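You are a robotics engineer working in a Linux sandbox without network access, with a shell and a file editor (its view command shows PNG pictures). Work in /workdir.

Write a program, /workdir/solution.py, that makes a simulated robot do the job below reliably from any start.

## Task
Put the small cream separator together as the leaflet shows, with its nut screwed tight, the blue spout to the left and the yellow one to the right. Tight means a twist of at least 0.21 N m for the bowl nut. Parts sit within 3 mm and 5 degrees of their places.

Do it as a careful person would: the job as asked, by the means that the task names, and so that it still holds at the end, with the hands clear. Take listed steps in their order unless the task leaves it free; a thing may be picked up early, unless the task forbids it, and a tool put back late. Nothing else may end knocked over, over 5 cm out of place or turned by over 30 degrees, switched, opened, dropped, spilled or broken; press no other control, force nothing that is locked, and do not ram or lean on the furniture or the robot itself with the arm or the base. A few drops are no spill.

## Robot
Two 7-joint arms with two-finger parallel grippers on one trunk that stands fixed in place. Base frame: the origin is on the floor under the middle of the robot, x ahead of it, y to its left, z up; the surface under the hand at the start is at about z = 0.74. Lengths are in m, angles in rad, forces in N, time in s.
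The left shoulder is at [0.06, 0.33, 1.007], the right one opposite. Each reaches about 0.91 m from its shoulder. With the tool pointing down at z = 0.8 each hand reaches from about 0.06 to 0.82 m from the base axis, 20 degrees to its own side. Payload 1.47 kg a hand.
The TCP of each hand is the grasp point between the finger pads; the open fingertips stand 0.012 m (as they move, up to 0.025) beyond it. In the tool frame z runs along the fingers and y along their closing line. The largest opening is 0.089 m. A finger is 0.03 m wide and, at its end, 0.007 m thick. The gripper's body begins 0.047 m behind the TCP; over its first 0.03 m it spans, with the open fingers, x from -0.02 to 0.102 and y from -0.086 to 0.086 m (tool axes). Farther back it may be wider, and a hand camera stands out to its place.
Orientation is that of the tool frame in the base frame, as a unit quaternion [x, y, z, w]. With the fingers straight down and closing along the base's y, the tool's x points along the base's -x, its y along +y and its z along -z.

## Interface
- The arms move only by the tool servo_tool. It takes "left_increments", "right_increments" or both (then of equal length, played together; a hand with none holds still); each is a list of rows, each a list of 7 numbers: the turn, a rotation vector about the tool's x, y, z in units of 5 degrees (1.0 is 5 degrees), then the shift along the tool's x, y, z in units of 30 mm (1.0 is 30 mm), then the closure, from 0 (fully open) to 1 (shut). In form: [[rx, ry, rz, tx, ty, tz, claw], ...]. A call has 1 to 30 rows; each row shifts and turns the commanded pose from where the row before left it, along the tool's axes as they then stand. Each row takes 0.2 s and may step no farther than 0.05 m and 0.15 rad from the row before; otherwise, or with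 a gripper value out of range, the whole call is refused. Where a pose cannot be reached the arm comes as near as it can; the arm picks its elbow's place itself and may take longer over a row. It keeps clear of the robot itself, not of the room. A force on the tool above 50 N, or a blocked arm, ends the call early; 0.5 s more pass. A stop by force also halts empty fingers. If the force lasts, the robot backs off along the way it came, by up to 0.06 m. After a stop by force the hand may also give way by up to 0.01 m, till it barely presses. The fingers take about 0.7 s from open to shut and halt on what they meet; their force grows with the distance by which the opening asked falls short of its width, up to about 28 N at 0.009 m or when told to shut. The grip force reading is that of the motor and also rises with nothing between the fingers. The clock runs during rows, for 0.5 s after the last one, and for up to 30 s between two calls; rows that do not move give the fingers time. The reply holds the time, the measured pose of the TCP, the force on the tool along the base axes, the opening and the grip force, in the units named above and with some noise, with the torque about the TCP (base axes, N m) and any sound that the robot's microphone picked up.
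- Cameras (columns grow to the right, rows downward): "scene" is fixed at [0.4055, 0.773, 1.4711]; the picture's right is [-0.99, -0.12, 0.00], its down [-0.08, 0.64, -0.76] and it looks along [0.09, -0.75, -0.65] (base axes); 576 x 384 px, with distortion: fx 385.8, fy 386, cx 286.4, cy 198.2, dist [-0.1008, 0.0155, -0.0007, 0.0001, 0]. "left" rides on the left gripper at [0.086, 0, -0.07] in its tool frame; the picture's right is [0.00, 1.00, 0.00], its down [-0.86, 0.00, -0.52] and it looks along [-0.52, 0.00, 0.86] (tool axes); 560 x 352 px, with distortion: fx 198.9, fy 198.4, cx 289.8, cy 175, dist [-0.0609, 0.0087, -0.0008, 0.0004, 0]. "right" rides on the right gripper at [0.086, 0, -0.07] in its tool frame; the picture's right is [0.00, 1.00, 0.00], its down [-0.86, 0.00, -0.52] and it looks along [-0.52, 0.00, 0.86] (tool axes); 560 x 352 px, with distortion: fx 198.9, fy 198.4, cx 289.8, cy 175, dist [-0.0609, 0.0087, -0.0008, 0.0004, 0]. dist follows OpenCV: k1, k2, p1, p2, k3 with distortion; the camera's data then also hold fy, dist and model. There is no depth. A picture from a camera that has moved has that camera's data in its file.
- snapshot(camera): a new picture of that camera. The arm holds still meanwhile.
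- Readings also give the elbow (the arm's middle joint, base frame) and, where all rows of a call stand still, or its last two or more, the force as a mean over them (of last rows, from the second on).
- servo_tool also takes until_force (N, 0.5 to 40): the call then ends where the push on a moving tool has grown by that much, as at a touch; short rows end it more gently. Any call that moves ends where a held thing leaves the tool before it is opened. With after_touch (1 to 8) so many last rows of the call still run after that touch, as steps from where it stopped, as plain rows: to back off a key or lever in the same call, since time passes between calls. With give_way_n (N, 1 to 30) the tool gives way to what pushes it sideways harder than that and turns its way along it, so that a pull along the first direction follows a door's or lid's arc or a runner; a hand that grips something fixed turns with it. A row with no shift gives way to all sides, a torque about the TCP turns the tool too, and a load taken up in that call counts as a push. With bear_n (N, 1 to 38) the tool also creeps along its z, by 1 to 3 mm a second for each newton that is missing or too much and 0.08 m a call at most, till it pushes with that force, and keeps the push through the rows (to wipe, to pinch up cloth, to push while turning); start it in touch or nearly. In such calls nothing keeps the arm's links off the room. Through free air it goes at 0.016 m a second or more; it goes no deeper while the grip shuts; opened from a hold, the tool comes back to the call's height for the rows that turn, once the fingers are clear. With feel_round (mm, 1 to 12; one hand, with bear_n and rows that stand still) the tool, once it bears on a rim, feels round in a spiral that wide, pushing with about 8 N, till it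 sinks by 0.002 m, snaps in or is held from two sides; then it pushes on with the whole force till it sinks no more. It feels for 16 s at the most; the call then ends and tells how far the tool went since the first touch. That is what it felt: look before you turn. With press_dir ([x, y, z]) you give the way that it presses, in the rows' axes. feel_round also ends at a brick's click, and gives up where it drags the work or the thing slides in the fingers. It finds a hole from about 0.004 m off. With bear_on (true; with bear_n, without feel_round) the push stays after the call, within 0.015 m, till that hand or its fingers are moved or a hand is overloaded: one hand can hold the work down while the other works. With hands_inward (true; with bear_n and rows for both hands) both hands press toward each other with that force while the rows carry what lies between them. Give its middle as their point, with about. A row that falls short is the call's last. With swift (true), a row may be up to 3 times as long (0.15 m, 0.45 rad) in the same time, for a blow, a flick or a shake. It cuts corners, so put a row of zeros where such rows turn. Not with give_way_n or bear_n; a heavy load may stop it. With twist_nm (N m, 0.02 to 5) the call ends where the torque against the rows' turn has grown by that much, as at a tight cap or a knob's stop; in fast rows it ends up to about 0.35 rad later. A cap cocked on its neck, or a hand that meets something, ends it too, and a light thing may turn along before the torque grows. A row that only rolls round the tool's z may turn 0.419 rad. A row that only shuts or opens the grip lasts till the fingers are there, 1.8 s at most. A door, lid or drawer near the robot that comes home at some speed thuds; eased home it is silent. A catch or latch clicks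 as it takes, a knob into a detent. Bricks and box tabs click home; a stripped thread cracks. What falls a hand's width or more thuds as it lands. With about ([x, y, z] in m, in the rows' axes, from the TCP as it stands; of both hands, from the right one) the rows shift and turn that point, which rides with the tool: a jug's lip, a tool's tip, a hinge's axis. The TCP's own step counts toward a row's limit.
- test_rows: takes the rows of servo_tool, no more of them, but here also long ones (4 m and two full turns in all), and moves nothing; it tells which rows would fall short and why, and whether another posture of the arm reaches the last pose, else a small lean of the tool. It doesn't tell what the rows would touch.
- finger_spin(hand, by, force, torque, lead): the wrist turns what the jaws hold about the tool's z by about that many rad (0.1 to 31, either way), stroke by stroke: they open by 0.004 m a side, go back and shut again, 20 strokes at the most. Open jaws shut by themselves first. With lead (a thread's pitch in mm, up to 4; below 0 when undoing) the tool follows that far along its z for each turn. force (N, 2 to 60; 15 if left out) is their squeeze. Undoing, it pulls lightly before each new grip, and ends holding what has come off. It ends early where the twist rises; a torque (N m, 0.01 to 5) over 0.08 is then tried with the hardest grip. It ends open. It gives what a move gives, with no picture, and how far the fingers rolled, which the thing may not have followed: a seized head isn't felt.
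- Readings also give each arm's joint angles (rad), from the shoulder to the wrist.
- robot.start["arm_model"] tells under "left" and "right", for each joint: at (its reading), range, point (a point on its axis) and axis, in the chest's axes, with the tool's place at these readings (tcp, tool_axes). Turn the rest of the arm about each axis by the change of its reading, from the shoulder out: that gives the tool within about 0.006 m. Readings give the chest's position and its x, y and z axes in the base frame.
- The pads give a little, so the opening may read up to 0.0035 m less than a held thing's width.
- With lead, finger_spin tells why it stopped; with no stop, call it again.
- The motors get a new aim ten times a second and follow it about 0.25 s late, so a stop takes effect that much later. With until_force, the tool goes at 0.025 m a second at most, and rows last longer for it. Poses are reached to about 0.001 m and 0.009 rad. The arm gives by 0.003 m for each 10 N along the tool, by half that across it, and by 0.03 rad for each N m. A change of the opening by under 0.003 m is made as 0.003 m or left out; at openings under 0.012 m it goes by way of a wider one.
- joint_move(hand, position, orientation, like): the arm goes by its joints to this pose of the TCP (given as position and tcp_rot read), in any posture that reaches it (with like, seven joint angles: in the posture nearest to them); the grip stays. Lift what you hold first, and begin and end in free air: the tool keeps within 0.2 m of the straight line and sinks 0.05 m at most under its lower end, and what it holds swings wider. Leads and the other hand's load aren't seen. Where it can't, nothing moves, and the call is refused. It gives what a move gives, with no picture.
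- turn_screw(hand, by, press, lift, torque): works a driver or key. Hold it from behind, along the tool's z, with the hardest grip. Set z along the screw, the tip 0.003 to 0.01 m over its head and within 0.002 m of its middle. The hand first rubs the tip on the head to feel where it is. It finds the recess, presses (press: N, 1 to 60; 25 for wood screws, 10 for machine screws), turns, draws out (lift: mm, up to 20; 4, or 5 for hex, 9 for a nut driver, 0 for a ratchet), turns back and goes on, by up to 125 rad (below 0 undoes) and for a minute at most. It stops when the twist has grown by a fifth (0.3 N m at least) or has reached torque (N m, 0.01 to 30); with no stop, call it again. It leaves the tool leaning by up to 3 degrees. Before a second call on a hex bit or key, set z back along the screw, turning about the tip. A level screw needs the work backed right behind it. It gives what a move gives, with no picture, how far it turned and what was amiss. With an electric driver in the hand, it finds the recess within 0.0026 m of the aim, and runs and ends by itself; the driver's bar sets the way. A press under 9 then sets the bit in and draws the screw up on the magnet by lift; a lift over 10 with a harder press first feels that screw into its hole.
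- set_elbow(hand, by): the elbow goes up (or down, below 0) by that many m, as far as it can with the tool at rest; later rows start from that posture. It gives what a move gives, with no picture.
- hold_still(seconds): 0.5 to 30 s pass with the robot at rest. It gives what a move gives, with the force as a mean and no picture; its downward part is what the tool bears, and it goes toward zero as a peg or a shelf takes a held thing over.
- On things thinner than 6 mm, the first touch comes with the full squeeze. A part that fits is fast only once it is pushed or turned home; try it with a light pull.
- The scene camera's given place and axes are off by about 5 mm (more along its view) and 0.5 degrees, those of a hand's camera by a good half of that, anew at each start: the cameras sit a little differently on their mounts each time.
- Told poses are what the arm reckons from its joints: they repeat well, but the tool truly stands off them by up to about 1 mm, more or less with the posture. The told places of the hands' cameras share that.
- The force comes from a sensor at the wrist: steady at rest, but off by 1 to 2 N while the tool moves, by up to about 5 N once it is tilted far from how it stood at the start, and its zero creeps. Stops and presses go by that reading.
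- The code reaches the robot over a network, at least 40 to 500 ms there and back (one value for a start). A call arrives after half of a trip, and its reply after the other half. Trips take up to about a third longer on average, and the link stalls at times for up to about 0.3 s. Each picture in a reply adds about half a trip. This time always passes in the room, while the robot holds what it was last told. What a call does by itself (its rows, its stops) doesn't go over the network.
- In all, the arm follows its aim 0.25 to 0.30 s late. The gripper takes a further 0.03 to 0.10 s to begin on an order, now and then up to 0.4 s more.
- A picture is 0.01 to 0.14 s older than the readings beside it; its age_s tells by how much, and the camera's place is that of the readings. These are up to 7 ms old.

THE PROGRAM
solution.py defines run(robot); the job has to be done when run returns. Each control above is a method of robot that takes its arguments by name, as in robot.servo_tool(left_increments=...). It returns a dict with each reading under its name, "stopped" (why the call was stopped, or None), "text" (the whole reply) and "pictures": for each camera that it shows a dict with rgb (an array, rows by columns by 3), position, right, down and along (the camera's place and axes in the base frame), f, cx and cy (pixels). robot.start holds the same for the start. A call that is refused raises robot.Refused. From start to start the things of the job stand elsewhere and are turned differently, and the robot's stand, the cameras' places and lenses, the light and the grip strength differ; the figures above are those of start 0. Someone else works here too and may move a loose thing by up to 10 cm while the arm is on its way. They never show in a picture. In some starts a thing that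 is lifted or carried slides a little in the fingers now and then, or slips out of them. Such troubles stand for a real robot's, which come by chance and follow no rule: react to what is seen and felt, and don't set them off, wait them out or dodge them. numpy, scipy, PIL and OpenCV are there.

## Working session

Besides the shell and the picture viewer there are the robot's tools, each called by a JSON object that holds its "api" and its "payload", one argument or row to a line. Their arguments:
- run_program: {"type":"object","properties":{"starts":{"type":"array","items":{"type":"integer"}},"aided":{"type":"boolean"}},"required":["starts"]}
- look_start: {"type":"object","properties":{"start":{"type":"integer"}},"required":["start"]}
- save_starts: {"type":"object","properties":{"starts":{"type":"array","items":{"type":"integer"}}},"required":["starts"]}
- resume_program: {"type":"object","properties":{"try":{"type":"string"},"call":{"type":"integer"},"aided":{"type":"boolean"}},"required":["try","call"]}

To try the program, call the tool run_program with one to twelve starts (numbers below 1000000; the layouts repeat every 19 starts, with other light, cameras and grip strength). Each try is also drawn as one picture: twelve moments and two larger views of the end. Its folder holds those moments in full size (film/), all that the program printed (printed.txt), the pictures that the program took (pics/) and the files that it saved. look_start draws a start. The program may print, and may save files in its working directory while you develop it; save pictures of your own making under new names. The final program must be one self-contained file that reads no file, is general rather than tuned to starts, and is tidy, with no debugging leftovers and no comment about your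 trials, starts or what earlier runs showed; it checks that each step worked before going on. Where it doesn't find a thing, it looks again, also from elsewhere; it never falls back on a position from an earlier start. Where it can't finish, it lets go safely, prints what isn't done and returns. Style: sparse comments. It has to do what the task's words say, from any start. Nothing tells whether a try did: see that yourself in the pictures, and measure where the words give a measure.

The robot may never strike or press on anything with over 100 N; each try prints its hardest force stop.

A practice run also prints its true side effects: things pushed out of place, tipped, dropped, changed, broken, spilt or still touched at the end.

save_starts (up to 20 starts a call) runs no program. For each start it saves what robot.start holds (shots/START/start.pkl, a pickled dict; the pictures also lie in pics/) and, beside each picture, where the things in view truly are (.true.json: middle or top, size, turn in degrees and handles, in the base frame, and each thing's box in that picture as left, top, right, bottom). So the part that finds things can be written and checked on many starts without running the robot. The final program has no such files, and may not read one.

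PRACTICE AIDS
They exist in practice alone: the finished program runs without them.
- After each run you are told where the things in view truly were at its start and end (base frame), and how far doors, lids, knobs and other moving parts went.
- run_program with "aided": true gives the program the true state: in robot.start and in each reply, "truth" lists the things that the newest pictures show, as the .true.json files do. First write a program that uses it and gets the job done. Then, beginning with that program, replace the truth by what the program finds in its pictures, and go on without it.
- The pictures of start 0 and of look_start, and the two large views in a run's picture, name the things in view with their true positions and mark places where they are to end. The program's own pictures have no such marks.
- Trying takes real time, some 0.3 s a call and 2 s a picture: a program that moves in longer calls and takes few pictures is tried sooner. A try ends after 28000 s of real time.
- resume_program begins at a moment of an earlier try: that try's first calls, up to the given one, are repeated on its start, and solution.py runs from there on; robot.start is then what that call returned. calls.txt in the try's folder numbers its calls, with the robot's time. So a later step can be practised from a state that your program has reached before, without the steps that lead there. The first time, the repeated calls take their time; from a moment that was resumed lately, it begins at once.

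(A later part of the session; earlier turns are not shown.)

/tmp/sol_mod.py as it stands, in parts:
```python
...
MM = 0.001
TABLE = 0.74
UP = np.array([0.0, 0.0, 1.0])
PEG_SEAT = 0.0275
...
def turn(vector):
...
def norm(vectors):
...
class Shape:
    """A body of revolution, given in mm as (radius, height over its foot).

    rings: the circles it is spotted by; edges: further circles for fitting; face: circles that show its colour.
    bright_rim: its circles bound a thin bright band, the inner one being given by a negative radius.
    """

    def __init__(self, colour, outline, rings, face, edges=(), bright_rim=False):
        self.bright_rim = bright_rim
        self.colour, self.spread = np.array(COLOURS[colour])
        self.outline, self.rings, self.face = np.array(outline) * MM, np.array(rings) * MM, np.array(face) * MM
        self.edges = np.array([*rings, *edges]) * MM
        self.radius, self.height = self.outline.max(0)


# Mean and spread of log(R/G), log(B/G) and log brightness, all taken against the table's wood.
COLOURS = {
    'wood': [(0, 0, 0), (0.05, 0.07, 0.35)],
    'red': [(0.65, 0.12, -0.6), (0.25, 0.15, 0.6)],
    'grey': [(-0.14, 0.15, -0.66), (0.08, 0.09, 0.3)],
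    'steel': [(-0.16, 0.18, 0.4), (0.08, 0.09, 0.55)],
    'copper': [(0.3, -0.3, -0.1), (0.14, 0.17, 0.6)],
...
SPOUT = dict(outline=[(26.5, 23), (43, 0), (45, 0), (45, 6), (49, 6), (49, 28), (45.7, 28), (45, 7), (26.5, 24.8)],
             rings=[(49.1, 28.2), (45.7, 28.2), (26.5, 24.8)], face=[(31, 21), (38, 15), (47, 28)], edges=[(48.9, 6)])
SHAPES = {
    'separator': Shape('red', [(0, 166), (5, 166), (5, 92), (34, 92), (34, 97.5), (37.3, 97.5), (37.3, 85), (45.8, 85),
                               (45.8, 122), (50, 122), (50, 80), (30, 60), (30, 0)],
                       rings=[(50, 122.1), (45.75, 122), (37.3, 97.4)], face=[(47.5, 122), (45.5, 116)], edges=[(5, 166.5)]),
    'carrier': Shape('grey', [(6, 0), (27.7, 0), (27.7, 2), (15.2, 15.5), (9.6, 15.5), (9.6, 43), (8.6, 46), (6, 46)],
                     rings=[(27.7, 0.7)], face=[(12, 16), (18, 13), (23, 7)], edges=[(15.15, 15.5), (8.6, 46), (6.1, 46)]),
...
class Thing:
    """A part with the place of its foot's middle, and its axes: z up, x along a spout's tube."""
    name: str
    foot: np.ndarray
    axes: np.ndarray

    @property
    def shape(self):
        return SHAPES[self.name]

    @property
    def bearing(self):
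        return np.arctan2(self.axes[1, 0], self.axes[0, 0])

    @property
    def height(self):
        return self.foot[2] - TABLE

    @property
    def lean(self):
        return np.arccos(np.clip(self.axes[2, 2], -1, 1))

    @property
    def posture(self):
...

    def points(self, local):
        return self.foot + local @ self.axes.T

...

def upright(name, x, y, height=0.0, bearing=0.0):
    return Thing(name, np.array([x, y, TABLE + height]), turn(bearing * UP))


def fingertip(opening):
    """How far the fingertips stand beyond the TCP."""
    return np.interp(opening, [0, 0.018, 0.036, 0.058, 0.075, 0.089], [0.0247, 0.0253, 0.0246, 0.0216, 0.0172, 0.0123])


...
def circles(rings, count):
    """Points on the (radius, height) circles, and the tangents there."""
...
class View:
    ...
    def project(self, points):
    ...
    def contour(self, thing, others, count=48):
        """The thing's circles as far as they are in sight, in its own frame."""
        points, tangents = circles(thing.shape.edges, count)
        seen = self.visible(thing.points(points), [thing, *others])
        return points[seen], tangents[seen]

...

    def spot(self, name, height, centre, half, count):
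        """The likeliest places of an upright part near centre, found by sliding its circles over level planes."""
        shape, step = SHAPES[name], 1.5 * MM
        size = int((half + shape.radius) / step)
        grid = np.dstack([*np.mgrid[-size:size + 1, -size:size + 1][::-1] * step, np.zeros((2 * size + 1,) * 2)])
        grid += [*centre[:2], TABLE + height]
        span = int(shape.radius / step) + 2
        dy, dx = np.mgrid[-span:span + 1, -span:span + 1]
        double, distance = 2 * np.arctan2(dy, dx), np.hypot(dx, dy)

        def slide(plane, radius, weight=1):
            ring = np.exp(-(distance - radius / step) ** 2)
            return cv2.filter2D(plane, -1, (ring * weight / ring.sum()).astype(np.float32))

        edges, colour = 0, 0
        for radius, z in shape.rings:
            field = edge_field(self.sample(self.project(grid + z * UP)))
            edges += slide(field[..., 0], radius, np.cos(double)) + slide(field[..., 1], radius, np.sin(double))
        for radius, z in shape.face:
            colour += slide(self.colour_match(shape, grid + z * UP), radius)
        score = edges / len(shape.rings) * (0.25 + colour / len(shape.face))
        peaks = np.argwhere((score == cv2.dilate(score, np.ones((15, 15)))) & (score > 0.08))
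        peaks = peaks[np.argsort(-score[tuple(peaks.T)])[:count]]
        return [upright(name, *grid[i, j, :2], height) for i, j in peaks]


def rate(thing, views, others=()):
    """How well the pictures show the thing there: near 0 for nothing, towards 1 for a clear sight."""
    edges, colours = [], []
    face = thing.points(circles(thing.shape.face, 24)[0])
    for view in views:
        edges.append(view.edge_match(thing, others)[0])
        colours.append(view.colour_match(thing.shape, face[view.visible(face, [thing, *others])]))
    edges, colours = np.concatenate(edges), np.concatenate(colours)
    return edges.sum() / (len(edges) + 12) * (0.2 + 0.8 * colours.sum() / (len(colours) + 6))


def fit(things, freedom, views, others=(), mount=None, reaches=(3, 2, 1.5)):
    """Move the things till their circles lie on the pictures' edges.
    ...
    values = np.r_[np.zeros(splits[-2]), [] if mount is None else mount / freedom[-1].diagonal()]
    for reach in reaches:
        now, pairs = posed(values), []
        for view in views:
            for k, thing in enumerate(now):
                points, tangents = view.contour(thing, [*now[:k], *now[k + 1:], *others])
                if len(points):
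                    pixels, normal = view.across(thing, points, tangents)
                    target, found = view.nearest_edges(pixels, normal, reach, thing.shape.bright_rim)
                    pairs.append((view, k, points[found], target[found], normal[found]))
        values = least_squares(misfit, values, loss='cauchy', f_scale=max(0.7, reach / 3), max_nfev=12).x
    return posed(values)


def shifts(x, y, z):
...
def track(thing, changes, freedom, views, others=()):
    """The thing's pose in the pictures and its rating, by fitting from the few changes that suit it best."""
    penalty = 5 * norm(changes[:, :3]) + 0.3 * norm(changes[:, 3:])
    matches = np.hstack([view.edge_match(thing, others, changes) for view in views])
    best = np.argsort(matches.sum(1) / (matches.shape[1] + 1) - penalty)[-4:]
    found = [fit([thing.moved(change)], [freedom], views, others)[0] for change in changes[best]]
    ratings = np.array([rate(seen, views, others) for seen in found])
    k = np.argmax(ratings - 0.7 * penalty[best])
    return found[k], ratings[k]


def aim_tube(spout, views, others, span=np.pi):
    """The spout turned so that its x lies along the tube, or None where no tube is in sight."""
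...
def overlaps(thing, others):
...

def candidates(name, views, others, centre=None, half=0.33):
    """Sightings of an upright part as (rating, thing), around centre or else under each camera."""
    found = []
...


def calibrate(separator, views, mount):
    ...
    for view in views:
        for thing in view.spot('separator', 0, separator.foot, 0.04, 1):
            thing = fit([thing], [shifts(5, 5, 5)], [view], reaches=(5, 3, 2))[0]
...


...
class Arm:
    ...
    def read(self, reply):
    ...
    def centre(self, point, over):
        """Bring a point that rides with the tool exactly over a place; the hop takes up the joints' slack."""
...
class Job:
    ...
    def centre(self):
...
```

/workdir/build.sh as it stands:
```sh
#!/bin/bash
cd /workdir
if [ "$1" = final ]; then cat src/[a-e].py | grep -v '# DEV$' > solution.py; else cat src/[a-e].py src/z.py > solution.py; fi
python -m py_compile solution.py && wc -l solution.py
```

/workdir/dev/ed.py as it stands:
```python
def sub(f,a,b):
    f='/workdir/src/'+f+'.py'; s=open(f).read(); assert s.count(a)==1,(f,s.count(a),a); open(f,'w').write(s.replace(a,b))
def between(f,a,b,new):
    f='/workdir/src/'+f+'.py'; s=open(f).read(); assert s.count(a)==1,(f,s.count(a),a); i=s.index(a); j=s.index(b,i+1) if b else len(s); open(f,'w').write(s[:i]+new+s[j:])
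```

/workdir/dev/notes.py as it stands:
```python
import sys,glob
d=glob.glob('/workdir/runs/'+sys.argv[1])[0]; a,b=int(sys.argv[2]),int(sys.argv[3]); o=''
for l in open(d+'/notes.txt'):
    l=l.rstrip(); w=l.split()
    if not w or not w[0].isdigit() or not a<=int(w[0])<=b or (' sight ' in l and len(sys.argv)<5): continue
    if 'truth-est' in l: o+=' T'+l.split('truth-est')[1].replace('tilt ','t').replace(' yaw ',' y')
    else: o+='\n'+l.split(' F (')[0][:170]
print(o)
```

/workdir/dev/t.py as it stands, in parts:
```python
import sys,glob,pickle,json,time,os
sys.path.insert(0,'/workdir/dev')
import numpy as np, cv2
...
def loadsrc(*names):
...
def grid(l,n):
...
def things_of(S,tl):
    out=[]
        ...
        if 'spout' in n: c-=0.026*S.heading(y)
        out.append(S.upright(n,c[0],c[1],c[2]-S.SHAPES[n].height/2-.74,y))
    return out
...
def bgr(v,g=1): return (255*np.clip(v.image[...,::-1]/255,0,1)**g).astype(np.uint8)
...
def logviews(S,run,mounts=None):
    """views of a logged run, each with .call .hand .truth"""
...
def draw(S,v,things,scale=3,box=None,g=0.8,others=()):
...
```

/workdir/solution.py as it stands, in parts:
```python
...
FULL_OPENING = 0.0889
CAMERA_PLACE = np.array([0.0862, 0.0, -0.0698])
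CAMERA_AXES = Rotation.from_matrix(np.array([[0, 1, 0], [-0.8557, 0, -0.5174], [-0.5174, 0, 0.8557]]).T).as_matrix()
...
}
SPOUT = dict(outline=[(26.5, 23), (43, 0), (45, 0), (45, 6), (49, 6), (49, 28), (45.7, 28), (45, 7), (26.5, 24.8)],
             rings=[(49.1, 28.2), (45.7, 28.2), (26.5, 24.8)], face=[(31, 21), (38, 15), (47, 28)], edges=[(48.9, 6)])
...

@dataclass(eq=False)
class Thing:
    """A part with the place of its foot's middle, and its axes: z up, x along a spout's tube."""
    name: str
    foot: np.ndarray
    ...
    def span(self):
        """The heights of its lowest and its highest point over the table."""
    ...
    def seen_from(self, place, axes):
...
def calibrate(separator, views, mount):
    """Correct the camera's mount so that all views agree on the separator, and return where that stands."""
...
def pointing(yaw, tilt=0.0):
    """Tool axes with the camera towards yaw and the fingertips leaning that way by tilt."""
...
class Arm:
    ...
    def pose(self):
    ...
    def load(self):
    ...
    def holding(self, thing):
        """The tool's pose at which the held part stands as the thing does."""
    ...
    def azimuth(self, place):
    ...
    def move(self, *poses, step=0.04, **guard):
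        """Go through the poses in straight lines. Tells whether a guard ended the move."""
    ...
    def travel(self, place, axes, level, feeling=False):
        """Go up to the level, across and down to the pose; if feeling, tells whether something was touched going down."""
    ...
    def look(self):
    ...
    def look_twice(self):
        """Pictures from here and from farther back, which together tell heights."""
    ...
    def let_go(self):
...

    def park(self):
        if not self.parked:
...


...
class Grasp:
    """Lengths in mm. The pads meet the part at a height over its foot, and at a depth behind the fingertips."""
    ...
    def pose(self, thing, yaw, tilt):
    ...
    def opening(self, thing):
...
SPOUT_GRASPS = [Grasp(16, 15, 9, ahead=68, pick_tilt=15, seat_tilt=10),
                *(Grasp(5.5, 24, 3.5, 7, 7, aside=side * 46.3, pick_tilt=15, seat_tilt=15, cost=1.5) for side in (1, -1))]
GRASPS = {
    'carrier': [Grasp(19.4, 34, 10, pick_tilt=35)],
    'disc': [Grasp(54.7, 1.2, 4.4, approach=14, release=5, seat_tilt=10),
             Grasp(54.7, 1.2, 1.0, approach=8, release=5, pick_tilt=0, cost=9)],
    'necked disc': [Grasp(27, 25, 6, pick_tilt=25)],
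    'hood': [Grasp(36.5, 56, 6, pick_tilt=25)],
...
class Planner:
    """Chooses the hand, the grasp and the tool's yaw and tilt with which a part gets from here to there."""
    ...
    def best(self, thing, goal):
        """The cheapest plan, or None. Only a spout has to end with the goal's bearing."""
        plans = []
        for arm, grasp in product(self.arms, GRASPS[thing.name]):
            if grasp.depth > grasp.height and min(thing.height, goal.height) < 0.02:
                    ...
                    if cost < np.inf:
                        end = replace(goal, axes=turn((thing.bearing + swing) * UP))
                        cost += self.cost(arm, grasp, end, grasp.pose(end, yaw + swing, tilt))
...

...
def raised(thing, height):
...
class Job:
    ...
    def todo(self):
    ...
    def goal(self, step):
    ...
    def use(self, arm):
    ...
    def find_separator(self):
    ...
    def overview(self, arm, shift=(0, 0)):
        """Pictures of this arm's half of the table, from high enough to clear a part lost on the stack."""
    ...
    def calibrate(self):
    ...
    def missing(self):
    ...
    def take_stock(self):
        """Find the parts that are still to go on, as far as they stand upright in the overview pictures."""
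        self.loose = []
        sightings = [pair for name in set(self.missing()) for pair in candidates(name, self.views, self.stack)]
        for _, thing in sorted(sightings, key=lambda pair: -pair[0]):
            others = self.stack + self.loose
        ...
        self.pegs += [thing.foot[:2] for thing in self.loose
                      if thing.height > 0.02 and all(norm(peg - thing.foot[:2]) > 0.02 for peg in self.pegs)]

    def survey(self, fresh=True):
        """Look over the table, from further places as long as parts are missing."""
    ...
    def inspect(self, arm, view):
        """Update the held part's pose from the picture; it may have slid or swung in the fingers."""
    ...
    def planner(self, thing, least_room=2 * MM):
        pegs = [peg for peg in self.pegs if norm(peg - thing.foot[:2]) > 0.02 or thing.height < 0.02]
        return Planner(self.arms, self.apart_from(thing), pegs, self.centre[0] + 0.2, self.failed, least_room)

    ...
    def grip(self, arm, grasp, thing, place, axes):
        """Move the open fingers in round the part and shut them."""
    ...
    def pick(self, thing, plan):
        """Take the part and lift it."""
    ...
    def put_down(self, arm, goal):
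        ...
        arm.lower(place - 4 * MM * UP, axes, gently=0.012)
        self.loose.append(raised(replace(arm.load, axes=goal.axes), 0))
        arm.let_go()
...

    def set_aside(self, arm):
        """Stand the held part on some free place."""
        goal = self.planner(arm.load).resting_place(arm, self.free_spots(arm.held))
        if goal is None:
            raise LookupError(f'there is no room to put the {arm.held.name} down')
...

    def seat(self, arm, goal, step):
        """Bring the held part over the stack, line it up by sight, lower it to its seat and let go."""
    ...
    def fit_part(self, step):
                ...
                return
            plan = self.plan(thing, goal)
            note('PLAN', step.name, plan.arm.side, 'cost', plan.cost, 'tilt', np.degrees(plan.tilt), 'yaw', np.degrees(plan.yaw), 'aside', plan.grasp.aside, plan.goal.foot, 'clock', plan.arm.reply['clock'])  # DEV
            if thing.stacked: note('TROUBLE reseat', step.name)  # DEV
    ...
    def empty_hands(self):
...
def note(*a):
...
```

View /tmp/o.png

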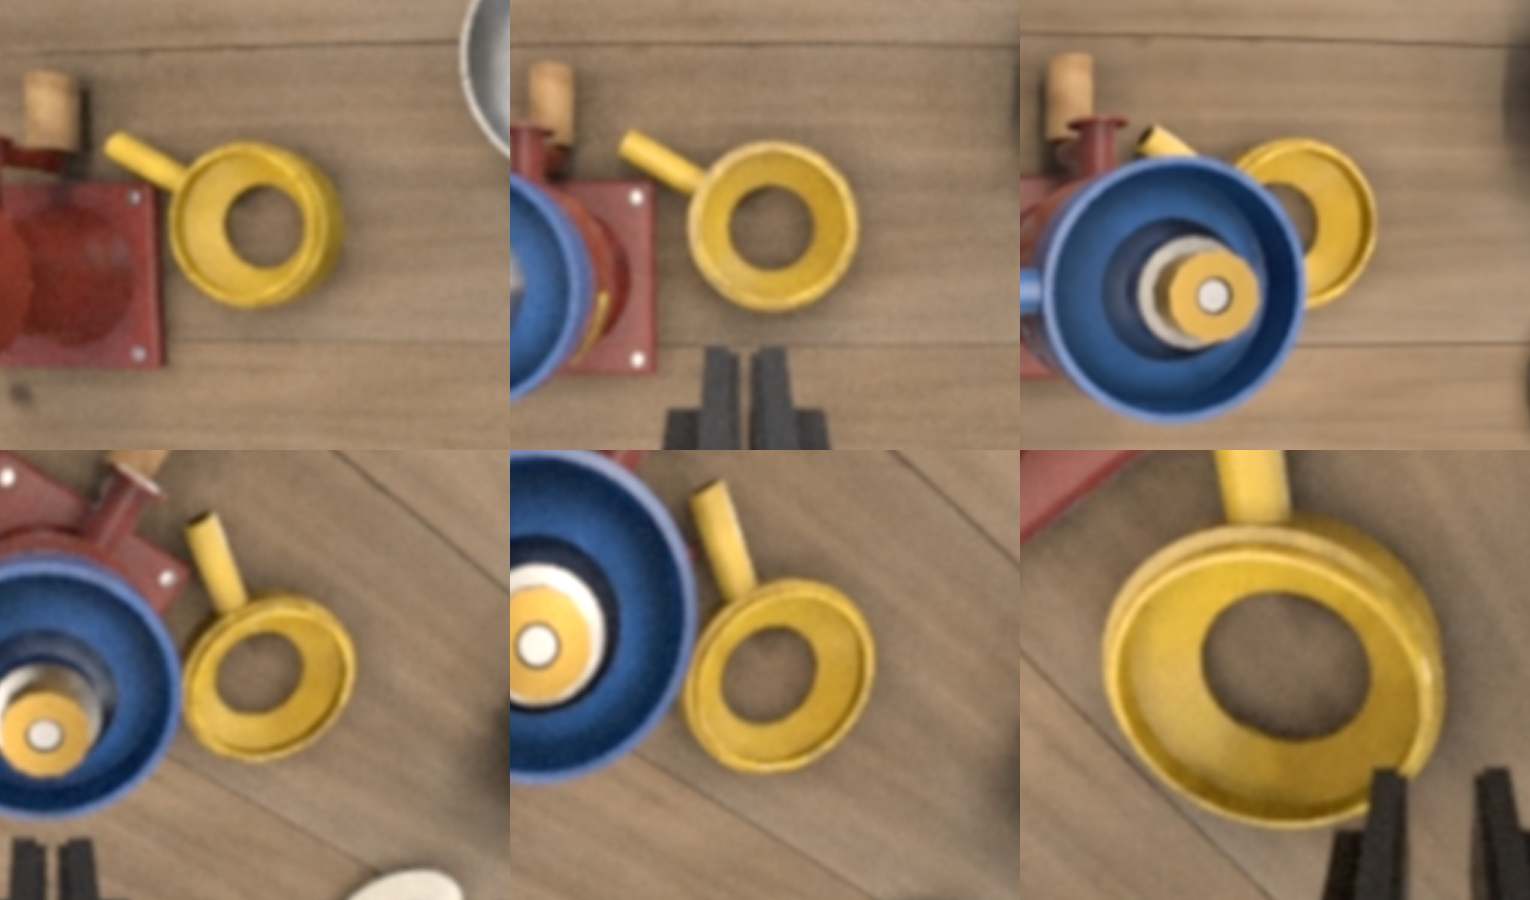

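```bash
cd /workdir && rm -rf src_bak3 && cp -r src src_bak3 && cat > /tmp/e5.py <<'EOF'
import sys; sys.path.insert(0,'/workdir/dev')
from ed import *
between('a','    rings: the circles it is spotted','# Mean and spread','''    rings: the circles it is spotted by; edges: further circles for fitting; face: circles that show its colour.
    bright_rim: its circles bound a thin bright band, the inner one being given by a negative radius.
    under: the same for its underside, if it can lie upside down.
    """

    def __init__(self, colour, outline, rings, face, edges=(), bright_rim=False, under=None):
        self.bright_rim = bright_rim
        self.colour, self.spread = np.array(COLOURS[colour])
        self.outline, self.rings, self.face = np.array(outline) * MM, np.array(rings) * MM, np.array(face) * MM
        self.edges = np.array([*rings, *edges]) * MM
        self.radius, self.height = self.outline.max(0)
        self.under = under and Shape(colour, outline, **under)


''')
sub('a',"edges=[(48.9, 6)])","edges=[(48.9, 6)],\n             under=dict(rings=[(45, 0), (42.5, 0), (26.5, 23.5)], face=[(31, 18), (37, 10)], edges=[(49, 6), (49, 28)]))")
between('a',"    @property\n    def posture","    @property\n    def span",'''    @property
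    def inverted(self):
        return self.axes[2, 2] < 0

    @property
    def slant(self):
        """The least turn that takes the vertical along the part's axis."""
        return Rotation.align_vectors(self.axes[:, 2] * np.sign(self.axes[2, 2]), UP)[0].as_matrix()

''')
sub('a',"    def points(self, local):","""    def side_to(self, eye):
        return self.shape.under if self.shape.under and (eye - self.foot) @ self.axes[:, 2] < 0 else self.shape

    def points(self, local):""")
between('a',"def upright(","def fingertip",'''def standing(name, x, y, height=0.0, bearing=0.0, inverted=False):
    sign = -1 if inverted else 1
    return Thing(name, np.array([x, y, TABLE + height + inverted * SHAPES[name].height]), turn(bearing * UP) * [1, sign, sign])


''')
import re
for f in 'bde':
    p=f'/workdir/src/{f}.py'; s=open(p).read(); open(p,'w').write(s.replace('upright(','standing('))
sub('b',"circles(thing.shape.edges, count)","circles(thing.side_to(self.place).edges, count)")
sub('b','''    def spot(self, name, height, centre, half, count):
        """The likeliest places of an upright part near centre, found by sliding its circles over level planes."""
        shape, step = SHAPES[name], 1.5 * MM
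''','''    def spot(self, thing, half, count):
        """The likeliest places of a standing part near where it is thought to be, by sliding its circles over level planes."""
        shape, step, up = thing.side_to(self.place), 1.5 * MM, thing.axes[:, 2]
''')
sub('b',"grid += [*centre[:2], TABLE + height]","grid += thing.foot")
sub('b',"self.project(grid + z * UP)","self.project(grid + z * up)")
sub('b',"shape, grid + z * UP)","shape, grid + z * up)")
sub('b',"return [standing(name, *grid[i, j, :2], height) for i, j in peaks]","return [replace(thing, foot=grid[i, j]) for i, j in peaks]")
sub('b','''    face = thing.points(circles(thing.shape.face, 24)[0])
    for view in views:
''','''    for view in views:
        face = thing.points(circles(thing.side_to(view.place).face, 24)[0])
''')
sub('b',"reach, thing.shape.bright_rim)","reach, thing.side_to(view.place).bright_rim)")
between('b','def candidates(','    found = [fit(','''def candidates(name, views, others, centre=None, half=0.33, inverted=False):
    """Sightings of a standing part as (rating, thing), around centre or else under each camera."""
    found = []
    for view, height in product(views, (PEG_SEAT, 0) if 'disc' in name else (0,)):
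        guess = standing(name, *(view.place if centre is None else centre)[:2], height, inverted=inverted)
        for thing in view.spot(guess, half, 7 if name == 'disc' else 3):
            if not overlaps(thing, others) and all(norm(thing.foot - known.foot) > 4 * MM for known in found):
                found.append(thing)
''')
sub('b',"view.spot('separator', 0, separator.foot, 0.04, 1)","view.spot(separator, 0.04, 1)")
EOF
python /tmp/e5.py && sed -i 's/S\.upright(/S.standing(/g' dev/*.py && cat > /tmp/v2.py <<'EOF'
import sys; sys.path.insert(0,'/workdir/dev')
from t import *
S=loadsrc(*'abcde')
V={v.call:v for v in logviews(S,'021_start60') if 320<v.call<380}
sep=S.standing('separator',0.63,0.0); blue=S.standing('blue spout',.63,0,.116)
ov=[V[c] for c in (323,326,331,334)]
for inv in (False,True):
    c=S.candidates('yellow spout',ov,[sep,blue],inverted=inv); print(inv,[(round(r,2),t.foot) for r,t in c[:3]])
t=S.fit([c[0][1]],[S.shifts(3,3,0)],[V[c] for c in (323,326,346,376)],[sep,blue])[0]; print(t.foot)
t=S.aim_tube(t,ov,[sep,blue]); print(np.degrees(t.bearing))
ims=[draw(S,V[c],[t],5,(t.foot,w,w),others=[sep,blue]) for c,w in((323,150),(346,150),(376,150))]
cv2.imwrite('/tmp/o.png',grid(ims,3))
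EOF
python /tmp/v2.py
```

```text
False [(np.float64(0.48), array([ 0.6611, -0.1305,  0.74  ])), (np.float64(0.32), array([ 0.6603, -0.1435,  0.74  ])), (np.float64(0.3), array([ 0.6584, -0.1201,  0.74  ]))]
True [(np.float64(0.67), array([ 0.6606, -0.1313,  0.768 ])), (np.float64(0.67), array([ 0.6606, -0.1312,  0.768 ]))]
[ 0.6608 -0.131   0.768 ]
59.7068812847308
```

View /tmp/o.png

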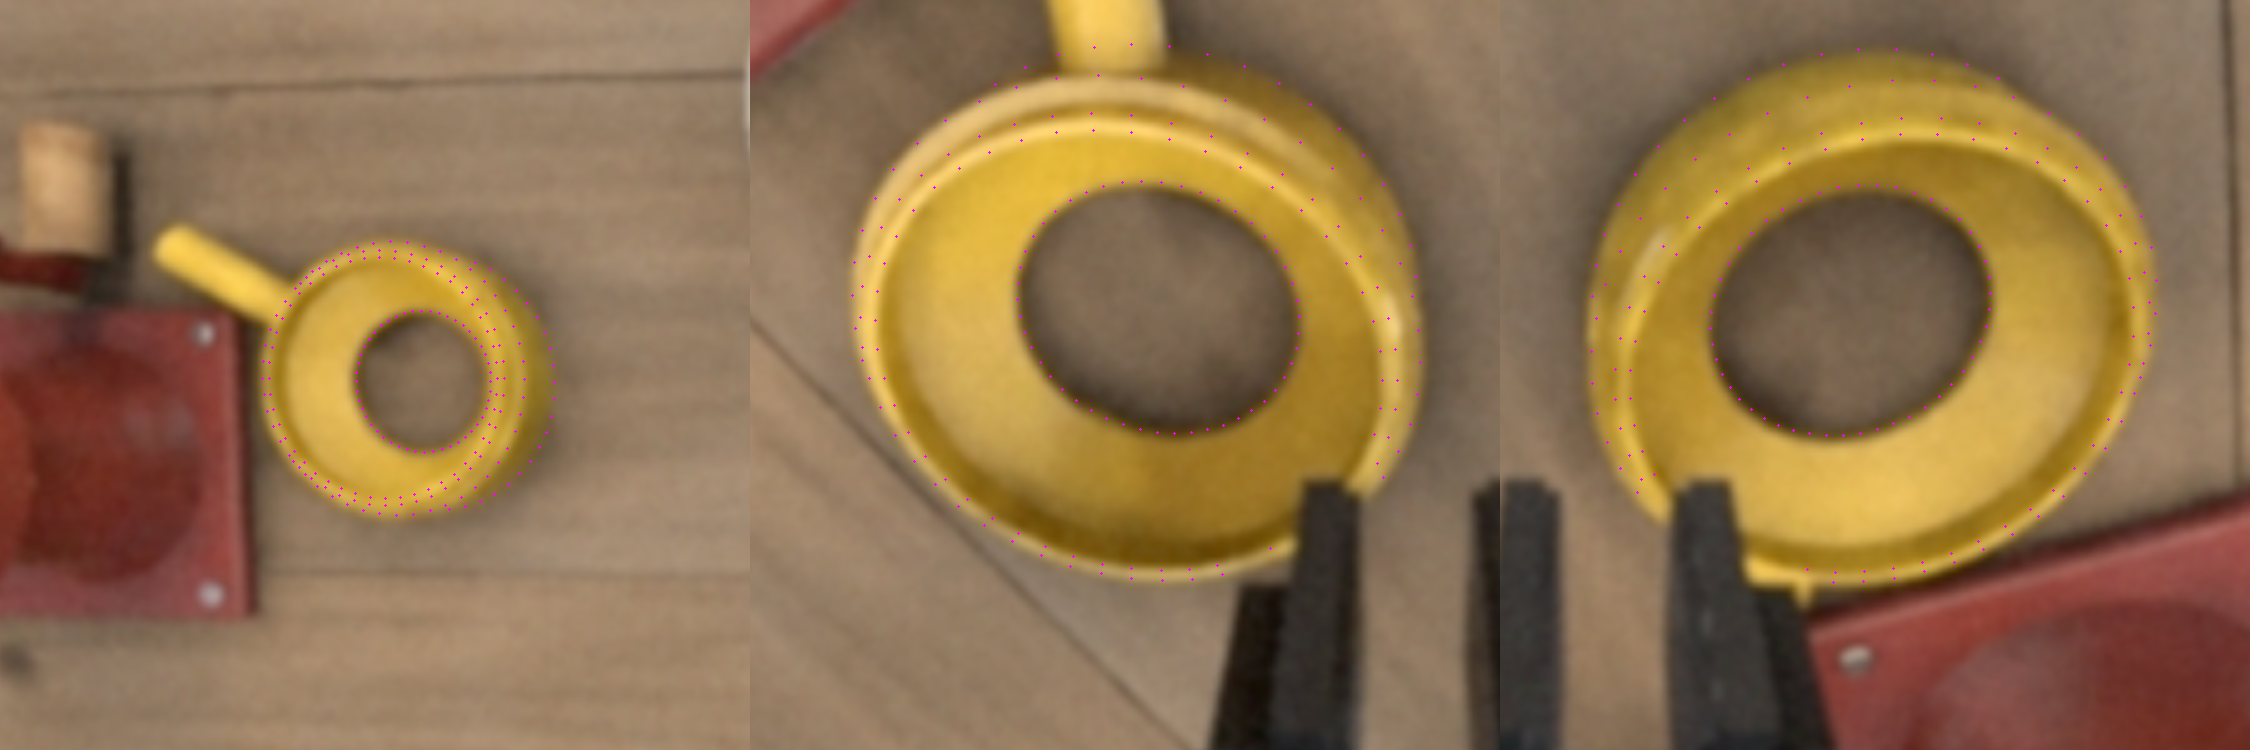

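```bash
cd /workdir && cat > /tmp/e6.py <<'EOF'
import sys; sys.path.insert(0,'/workdir/dev')
from ed import *
sub('a',"[(26.5, 23), (43, 0), (45, 0),","[(26.5, 23), (42, 5), (42, 0), (45, 0),")
sub('a',"rings=[(45, 0), (42.5, 0), (26.5, 23.5)], face=[(31, 18), (37, 10)]","rings=[(45, 0), (42, 0), (26.5, 23.5)], face=[(31, 18), (37, 11)]")
sub('a',"CAMERA_PLACE =","MEETING = np.array([0.4, 0.0, 1.16])\nCAMERA_PLACE =")
sub('c',"    def park(self):",'''    def face_inward(self):
        """Stand beside the meeting place with the fingers towards the other hand."""
        place = MEETING + [0, self.sign * 0.17, 0]
        self.travel(place, pointing(0), place[2])
        self.move((place, turn([-self.sign * np.pi / 2, 0, 0]) @ pointing(0)))

    def face_down(self):
        (place, axes), beside = self.aim, MEETING + [0, self.sign * 0.17, 0]
        if axes[2, 2] > -0.9 and norm(place - beside) < 0.25:
            self.move((place - 0.04 * axes[:, 2], axes), (beside, axes), (beside, pointing(0)))

    def park(self):''')
sub('d','''

@dataclass
class Plan:''','''SPIGOT_GRASPS = [Grasp(5.8, 2.5, 2.3, 7, 7, aside=side * 42.1, pick_tilt=10, cost=1.5) for side in (1, -1)]
UNDER_GRASPS = {
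    'blue spout': SPOUT_GRASPS[:1] + SPIGOT_GRASPS,
    'yellow spout': SPOUT_GRASPS[:1] + SPIGOT_GRASPS,
    'chamber': SPIGOT_GRASPS,
    'tank': [Grasp(58, 4.5, 4.5, pick_tilt=15)],
    'hood': [Grasp(66, 8, 8, pick_tilt=15)],
}


def grasps(thing):
    return (UNDER_GRASPS if thing.inverted else GRASPS)[thing.name]


@dataclass
class Plan:''')
sub('d',"product(self.arms, GRASPS[thing.name])","product(self.arms, grasps(thing))")
sub('d',"end = replace(goal, axes=turn((thing.bearing + swing) * UP))","end = standing(goal.name, *goal.foot[:2], goal.span[0], thing.bearing + swing, goal.inverted)")
sub('d',"        for x, y in spots if self.best(thing, standing(thing.name, *thing.foot[:2], bearing=thing.bearing)) else []:",
        "        for x, y in spots if self.best(thing, thing) else []:")
sub('d',"rests = [standing(arm.held.name, x, y, bearing=bearing) for","rests = [standing(arm.held.name, x, y, 0, bearing, arm.load.inverted) for")
sub('e',"raised(replace(arm.load, axes=goal.axes), 0))","raised(replace(arm.load, axes=goal.axes), goal.height))")
sub('e',"if thing.height > 0.02 and all(","if thing.span[0] > 0.02 and all(")
sub('e',"> 0.02 or thing.height < 0.02]","> 0.02 or thing.span[0] < 0.02]")
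sub('e','''as far as they stand upright in the overview pictures."""
        self.loose = []
        sightings = [pair for name in set(self.missing()) for pair in candidates(name, self.views, self.stack)]
''','''as far as the overview pictures show them."""
        self.loose = []
        sightings = [pair for name in set(self.missing()) for pair in candidates(name, self.views, self.stack)]
        if self.handled and SHAPES[self.todo[0].name].under:
            sightings += candidates(self.todo[0].name, self.views, self.stack, inverted=True)
''')
sub('e',"    def seat(self",'''    def turn_over(self, thing):
        """Pass the part from hand to hand, the two facing each other, and stand it on its other end."""
        plan = self.plan(thing, thing)
        giver, taker = sorted(self.arms, key=lambda arm: arm is not plan.arm)
        model = standing(thing.name, 0, 0, inverted=not thing.inverted)
        self.pick(thing, plan)
        try:
            giver.face_inward()
            giver.move((giver.aim[0] + MEETING - giver.load.points(thing.shape.height / 2 * UP), giver.aim[1]))
            taker.face_inward()
            options = []
            for grasp, yaw in product(grasps(model), Planner.YAWS):
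                place, axes = grasp.pose(model, yaw, 0)
                taker.held = model.seen_from(place, axes)
                if place[0] < 0.02:
                    options.append((taker.holding(giver.load)[1][0, 0], grasp, taker.held))
            _, grasp, taker.held = max(options, key=lambda option: option[0])
            taker.claw = 1 - grasp.opening(model) / FULL_OPENING
            for distance in 0.05, 0.015:
                place, axes = taker.holding(giver.load)
                taker.move((place - distance * axes[:, 2], axes), step=0.015)
                self.inspect(giver, taker.look())
            place, axes = taker.holding(giver.load)
            taker.move((place - 0.015 * axes[:, 2], axes))
            self.grip(taker, grasp, giver.load, place, axes)
            giver.let_go()
        finally:
            giver.face_down()
            taker.face_down()
        self.set_aside(taker)

    def seat(self''')
sub('e','''        """Stand the held part on some free place."""
''','''        """Stand the held part on some free place."""
        self.use(arm)
''')
sub('e','''            plan = self.plan(thing, goal)
            note('PLAN\'''','''            if thing.inverted:
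                self.turn_over(thing)
                continue
            plan = self.plan(thing, goal)
            note('PLAN\'''')
EOF
python /tmp/e6.py && ./build.sh && cat >> solution.py <<'EOF'

def real_run(robot):
    job = Job(robot)
    job.find_separator(); job.calibrate(); job.survey(fresh=False)
    for name in TEST:
        try:
            thing = next(t for t in job.loose if t.name == name)
            note('TURN', name)
            job.turn_over(thing)
            note('DONE', job.loose[-1].foot, [(t['name'], t['centre'], t['tilt']) for t in TRUTH[0] if t.get('tilt')])
        except (Trouble, LookupError) as t:
            note('TROUBLE', t); job.empty_hands()
    job.views = [view for arm in sorted(job.arms, key=lambda arm: arm.parked) for view in job.overview(arm)]
    for thing in job.loose:
        if thing.inverted:
            arm = job.arms[thing.foot[1] < 0]; job.use(arm)
            arm.travel(np.r_[thing.foot[:2], job.level], pointing(arm.azimuth(thing.foot)), job.level)
            arm.move((np.r_[thing.foot[:2], TABLE + 0.11], arm.aim[1]))
            arm.look_twice(); note('LOOKED', thing.name, thing.foot)
    for arm in job.arms: arm.park()
TEST = ['yellow spout', 'tank', 'chamber', 'hood']
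EOF
python -m py_compile solution.py
```

```text
1392 solution.py
```

{"api": "run_program", "payload": {
  "starts": [0,4],
  "aided": true
}}

```text
start 0: the program ran to its end; ended at 320 s after 127 calls; force stops 0; side effects: none; picture: runs/022_start0/film.png
truly, at the start (base frame, m): disc carrier middle [0.384, -0.011, 0.763], turned -21.0 degrees; cone disc middle [0.522, 0.377, 0.776], turned -97.0 degrees; cone disc middle [0.512, 0.292, 0.776], turned -97.0 degrees; cone disc middle [0.502, 0.208, 0.776], turned -97.0 degrees; cone disc middle [0.606, 0.367, 0.776], turned -97.0 degrees; cone disc middle [0.596, 0.282, 0.776], turned -97.0 degrees; necked disc middle [0.587, 0.198, 0.783], turned -97.0 degrees; bowl hood middle [0.36, 0.295, 0.771], turned -88.0 degrees; milk spout middle [0.709, -0.063, 0.754], turned -108.0 degrees; cream spout middle [0.476, -0.178, 0.754], turned -82.0 degrees; float chamber middle [0.425, -0.406, 0.763], turned -71.0 degrees; milk float middle [0.387, 0.105, 0.753], turned -28.0 degrees; milk tank middle [0.652, -0.307, 0.772], turned -116.0 degrees; bowl nut middle [0.434, 0.273, 0.746], turned 84.0 degrees; drying board middle [0.554, 0.287, 0.764], turned -97.0 degrees; small separator crank middle [0.615, 0.05, 0.771], turned to 0.0 degrees (shut 0.0, open 360.0)
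truly, at the end (base frame, m): disc carrier middle [0.378, -0.008, 0.763], turned -22.0 degrees; cone disc middle [0.522, 0.377, 0.776], turned -97.0 degrees; cone disc middle [0.512, 0.292, 0.776], turned -97.0 degrees; cone disc middle [0.502, 0.208, 0.776], turned -97.0 degrees; cone disc middle [0.606, 0.367, 0.776], turned -97.0 degrees; cone disc middle [0.596, 0.282, 0.776], turned -97.0 degrees; necked disc middle [0.587, 0.198, 0.783], turned -97.0 degrees; bowl hood middle [0.36, 0.295, 0.771], turned -88.0 degrees; milk spout middle [0.709, -0.063, 0.754], turned -108.0 degrees; cream spout middle [0.357, -0.169, 0.754], turned 119.0 degrees; float chamber middle [0.36, -0.05, 0.773], turned -90.0 degrees; milk float middle [0.387, 0.105, 0.753], turned -28.0 degrees; milk tank middle [0.491, -0.28, 0.772], turned -118.0 degrees; bowl nut middle [0.434, 0.273, 0.746], turned 84.0 degrees; drying board middle [0.554, 0.287, 0.764], turned -97.0 degrees; small separator crank middle [0.615, 0.05, 0.771], turned to 0.0 degrees (shut 0.0, open 360.0)
truly, parts that move: small separator crank turns from 0 (shut) to 360 (open) degrees: 0 at the start, 0 to 0 on the way, 0 at the end
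 in set_aside
    self.put_down(arm, goal)
    ~~~~~~~~~~~~~^^^^^^^^^^^
  File "solution.py", line 1156, in put_down
    arm.travel(place + 0.07 * UP, axes, place[2] + self.top + 0.012)
    ~~~~~~~~~~^^^^^^^^^^^^^^^^^^^^^^^^^^^^^^^^^^^^^^^^^^^^^^^^^^^^^^
  File "solution.py", line 582, in travel
    self.move(*self.route(over, axes), *([] if feeling else down))
    ~~~~~~~~~^^^^^^^^^^^^^^^^^^^^^^^^^^^^^^^^^^^^^^^^^^^^^^^^^^^^^
  File "solution.py", line 554, in move
    raise Trouble(f'the {self.held.name} slipped out of the fingers')
<run_path>.Trouble: the chamber slipped out of the fingers

troubles ['94 TROUBLE the tank does not sit right in the fingers', '125 TROUBLE the right arm did not get there: stopped in row 9 (left hand): the held thing ', '127 Traceback (most recent call last):\n  File "solution.py", line 1401, in real_run\n    jo']

start 4: the program ran to its end; ended at 333 s after 157 calls; force stops 0; side effects: none; picture: runs/022_start4/film.png
truly, at the start (base frame, m): disc carrier middle [0.706, 0.096, 0.763], turned -13.0 degrees; cone disc middle [0.548, 0.351, 0.776], turned -75.0 degrees; cone disc middle [0.57, 0.269, 0.776], turned -75.0 degrees; cone disc middle [0.591, 0.187, 0.776], turned -75.0 degrees; cone disc middle [0.63, 0.373, 0.776], turned -75.0 degrees; cone disc middle [0.652, 0.291, 0.776], turned -75.0 degrees; necked disc middle [0.673, 0.208, 0.783], turned -75.0 degrees; bowl hood middle [0.438, 0.256, 0.771], turned -159.0 degrees; milk spout middle [0.657, -0.163, 0.754], turned 32.0 degrees; cream spout middle [0.494, -0.153, 0.754], turned 88.0 degrees; float chamber middle [0.375, -0.273, 0.763], turned -93.0 degrees; milk float middle [0.384, 0.02, 0.753], turned 166.0 degrees; milk tank middle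 [0.53, -0.34, 0.772], turned -9.0 degrees; bowl nut middle [0.353, 0.086, 0.746], turned 3.0 degrees; small separator crank middle [0.615, 0.0, 0.771], turned to 0.0 degrees (shut 0.0, open 360.0)
truly, at the end (base frame, m): 
truly, parts that move: small separator crank turns from 0 (shut) to 360 (open) degrees: 0 at the start, 0 to 0 on the way, 0 at the end
Traceback (most recent call last):
  File "solution.py", line 1385, in run
    try: real_run(Logged(robot))
         ~~~~~~~~^^^^^^^^^^^^^^^
  File "solution.py", line 1408, in real_run
    arm = job.arms[thing.foot[1] < 0]; job.use(arm)
          ~~~~~~~~^^^^^^^^^^^^^^^^^^^
TypeError: list indices must be integers or slices, not numpy.bool

troubles ['68 TROUBLE the fingers missed the yellow spout', '77 TROUBLE the tank has been moved', '104 TROUBLE the fingers missed the chamber']
```

```bash
cd /workdir && python dev/notes.py 022_start0 42 200 | cut -c1-190; python dev/notes.py 022_start4 42 200 | cut -c1-190; cat > /tmp/v3.py <<'EOF'
import sys; sys.path.insert(0,'/workdir/dev')
from t import *
S=loadsrc(*'abcde')
ims=[]
for run in sys.argv[1:]:
  for v in logviews(S,run):
    if v.tool[1][2,2]>-0.5:
        im=bgr(v,0.8).copy(); cv2.putText(im,f'{run} {v.call}',(5,20),0,0.6,(255,0,255),2); ims.append(im)
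cv2.imwrite('/tmp/o.png',grid(ims[:16],4))
EOF
python /tmp/v3.py 022_start0 022_start4
```

```text
42 calibrated right [0.5302 0.0500 0.7400] [1.4 0.9 -0.9 -0.5 0.9 -4.3] (0.391 0.576 0.579 0.539 0.460 0.483)
42 TURN yellow spout
45 confirm yellow spout ([0.4730 -0.1523 0.7400] [-0.3 -0.2 0.0] -82.2 0.661) T [-0.4 0.1 0.0] t0 y-82.0
47 down [-0.1 -0.5 -1.2]
48 closed 0.016 0.016 d [-0.1 -0.4 -1.1]
59 inspect [67.6 -1.2 29.1] change [-0.8 -1.2 -0.9] rot [-0.0 -1.6 0.0] 0.444 T [-0.1 1.4 -0.6] t90 y-180.0
62 inspect [67.5 -0.7 29.9] change [-0.1 0.4 0.8] rot [-0.2 -0.1 -0.0] 0.406 T [-0.0 0.7 -0.2] t90 y-180.0
64 down [0.1 -0.5 0.1]
65 closed 0.006 0.006 d [0.1 -0.4 0.1]
73 DONE [0.4 -0.2 0.8] ((cream spout (0.357 -0.169 0.754) 180))
73 TURN tank
78 confirm tank ([0.6526 -0.3066 0.7400] [-0.5 -0.5 0.0] 0.000 0.578) T [-0.6 -0.4 0.0] t0 y-116.0
80 down [-0.3 -0.4 -1.0]
81 closed 0.005 0.006 d [-0.3 -0.3 -0.9]
92 inspect [3.0 62.6 71.7] change [2.7 0.1 -0.0] rot [-0.0 -0.0 -0.0] 0.001 T [-3.3 -0.1 -0.7] t89 y-179.0
94 TROUBLE the tank does not sit right in the fingers
99 TURN chamber
103 confirm chamber ([0.4254 -0.4058 0.7400] [-1.1 -0.7 0.0] 0.000 0.616) T [-0.4 -0.2 0.0] t0 y-71.0
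105 down [0.2 0.2 -0.8]
106 closed 0.052 0.052 d [0.2 0.2 -0.7]
117 inspect [-1.5 0.1 48.7] change [-1.1 0.1 2.1] rot [0.0 0.1 0.0] 0.104 T [1.0 -2.0 -0.0] t89 y-1.0
120 inspect [-1.2 -0.3 48.7] change [0.3 -0.3 0.0] rot [0.0 0.1 -0.0] 0.111 T [0.8 -2.0 -0.4] t89 y-1.0
122 down [-0.3 -0.2 0.2]
123 closed 0.005 0.006 d [-0.1 0.1 -0.3]
125 STOPPED stopped in row 9 (left hand): the held thing left the tool; the commanded pose is now the measured one
125 TROUBLE the right arm did not get there: stopped in row 9 (left hand): the held thing left the tool; the commanded pose is now the measured one
127 TEXT (left hand out of reach, approached as far as the arm can: row 12 (row 12: the arm would meet the robot's body; short by 0.011 m and 0.105 rad))
127 Traceback (most recent call last):
127 END real 441.9 cpu 32.9

42 calibrated right [0.5303 -0.0004 0.7400] [2.3 0.7 0.3 -2.5 -3.4 -5.7] (0.409 0.525 0.561 0.507 0.426 0.435)
42 TURN yellow spout
45 confirm yellow spout ([0.4928 -0.1792 0.7400] [0.1 -0.4 0.0] 87.4 0.634) T [-0.2 0.3 0.0] t0 y88.0
47 down [-0.7 0.5 -0.5]
48 closed 0.004 0.005 d [-0.7 0.4 -0.2]
59 inspect [-0.8 -45.4 45.9] change [-1.4 0.9 1.0] rot [-1.6 -0.7 -0.5] 0.532 T [0.2 -0.4 0.2] t90 y1.0
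62 inspect [-0.5 -45.3 45.8] change [0.3 0.1 -0.0] rot [0.5 -0.1 -0.4] 0.505 T [0.0 -0.1 0.3] t90 y1.0
64 down [-0.3 -0.9 0.3]
65 closed 0.000 0.016 d [-0.3 -0.9 0.3]
68 TROUBLE the fingers missed the yellow spout
73 TURN tank
77 confirm tank ([0.5259 -0.3183 0.7400] [-3.5 22.1 0.0] 0.000 0.036)
77 TROUBLE the tank has been moved
77 TURN chamber
81 confirm chamber ([0.3747 -0.2725 0.7400] [1.2 0.1 0.0] 0.000 0.610) T [0.3 -0.5 0.0] t0 y-93.0
83 down [0.7 -0.6 -0.5]
84 closed 0.051 0.052 d [0.3 -0.7 -0.8]
95 inspect [-1.5 -0.6 49.2] change [-1.2 -0.6 2.4] rot [0.0 0.2 -0.0] 0.100 T [0.7 -2.8 -0.1] t90 y178.0
98 inspect [-1.4 -0.6 49.1] change [0.0 0.0 -0.1] rot [0.0 0.1 -0.0] 0.098 T [0.7 -2.6 -0.1] t90 y178.0
100 down [0.1 -0.2 -0.2]
101 closed 0.000 0.006 d [0.3 0.7 0.0]
104 TROUBLE the fingers missed the chamber
109 TURN hood
114 confirm hood ([0.4378 0.2558 0.7400] [-0.3 -0.1 0.0] 0.000 0.628) T [0.2 0.2 0.0] t0 y-159.0
116 down [-0.5 0.2 -0.6]
117 closed 0.037 0.036 d [-0.4 0.5 -0.5]
128 inspect [1.4 0.9 72.6] change [0.7 0.9 -1.3] rot [0.4 0.5 -0.0] 0.362 T [0.7 0.5 -1.0] t90 y-180.0
131 inspect [1.6 0.8 72.9] change [0.2 -0.2 0.4] rot [-0.0 -0.8 -0.0] 0.351 T [0.0 0.8 -0.8] t90 y-180.0
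133 down [0.1 0.8 0.1]
134 closed 0.066 0.066 d [0.2 0.5 -0.0]
142 DONE [0.4 -0.4 0.8] ((bowl hood (0.400 -0.390 0.771) 180))
157 Traceback (most recent call last):
157 END real 477.3 cpu 38.4
```

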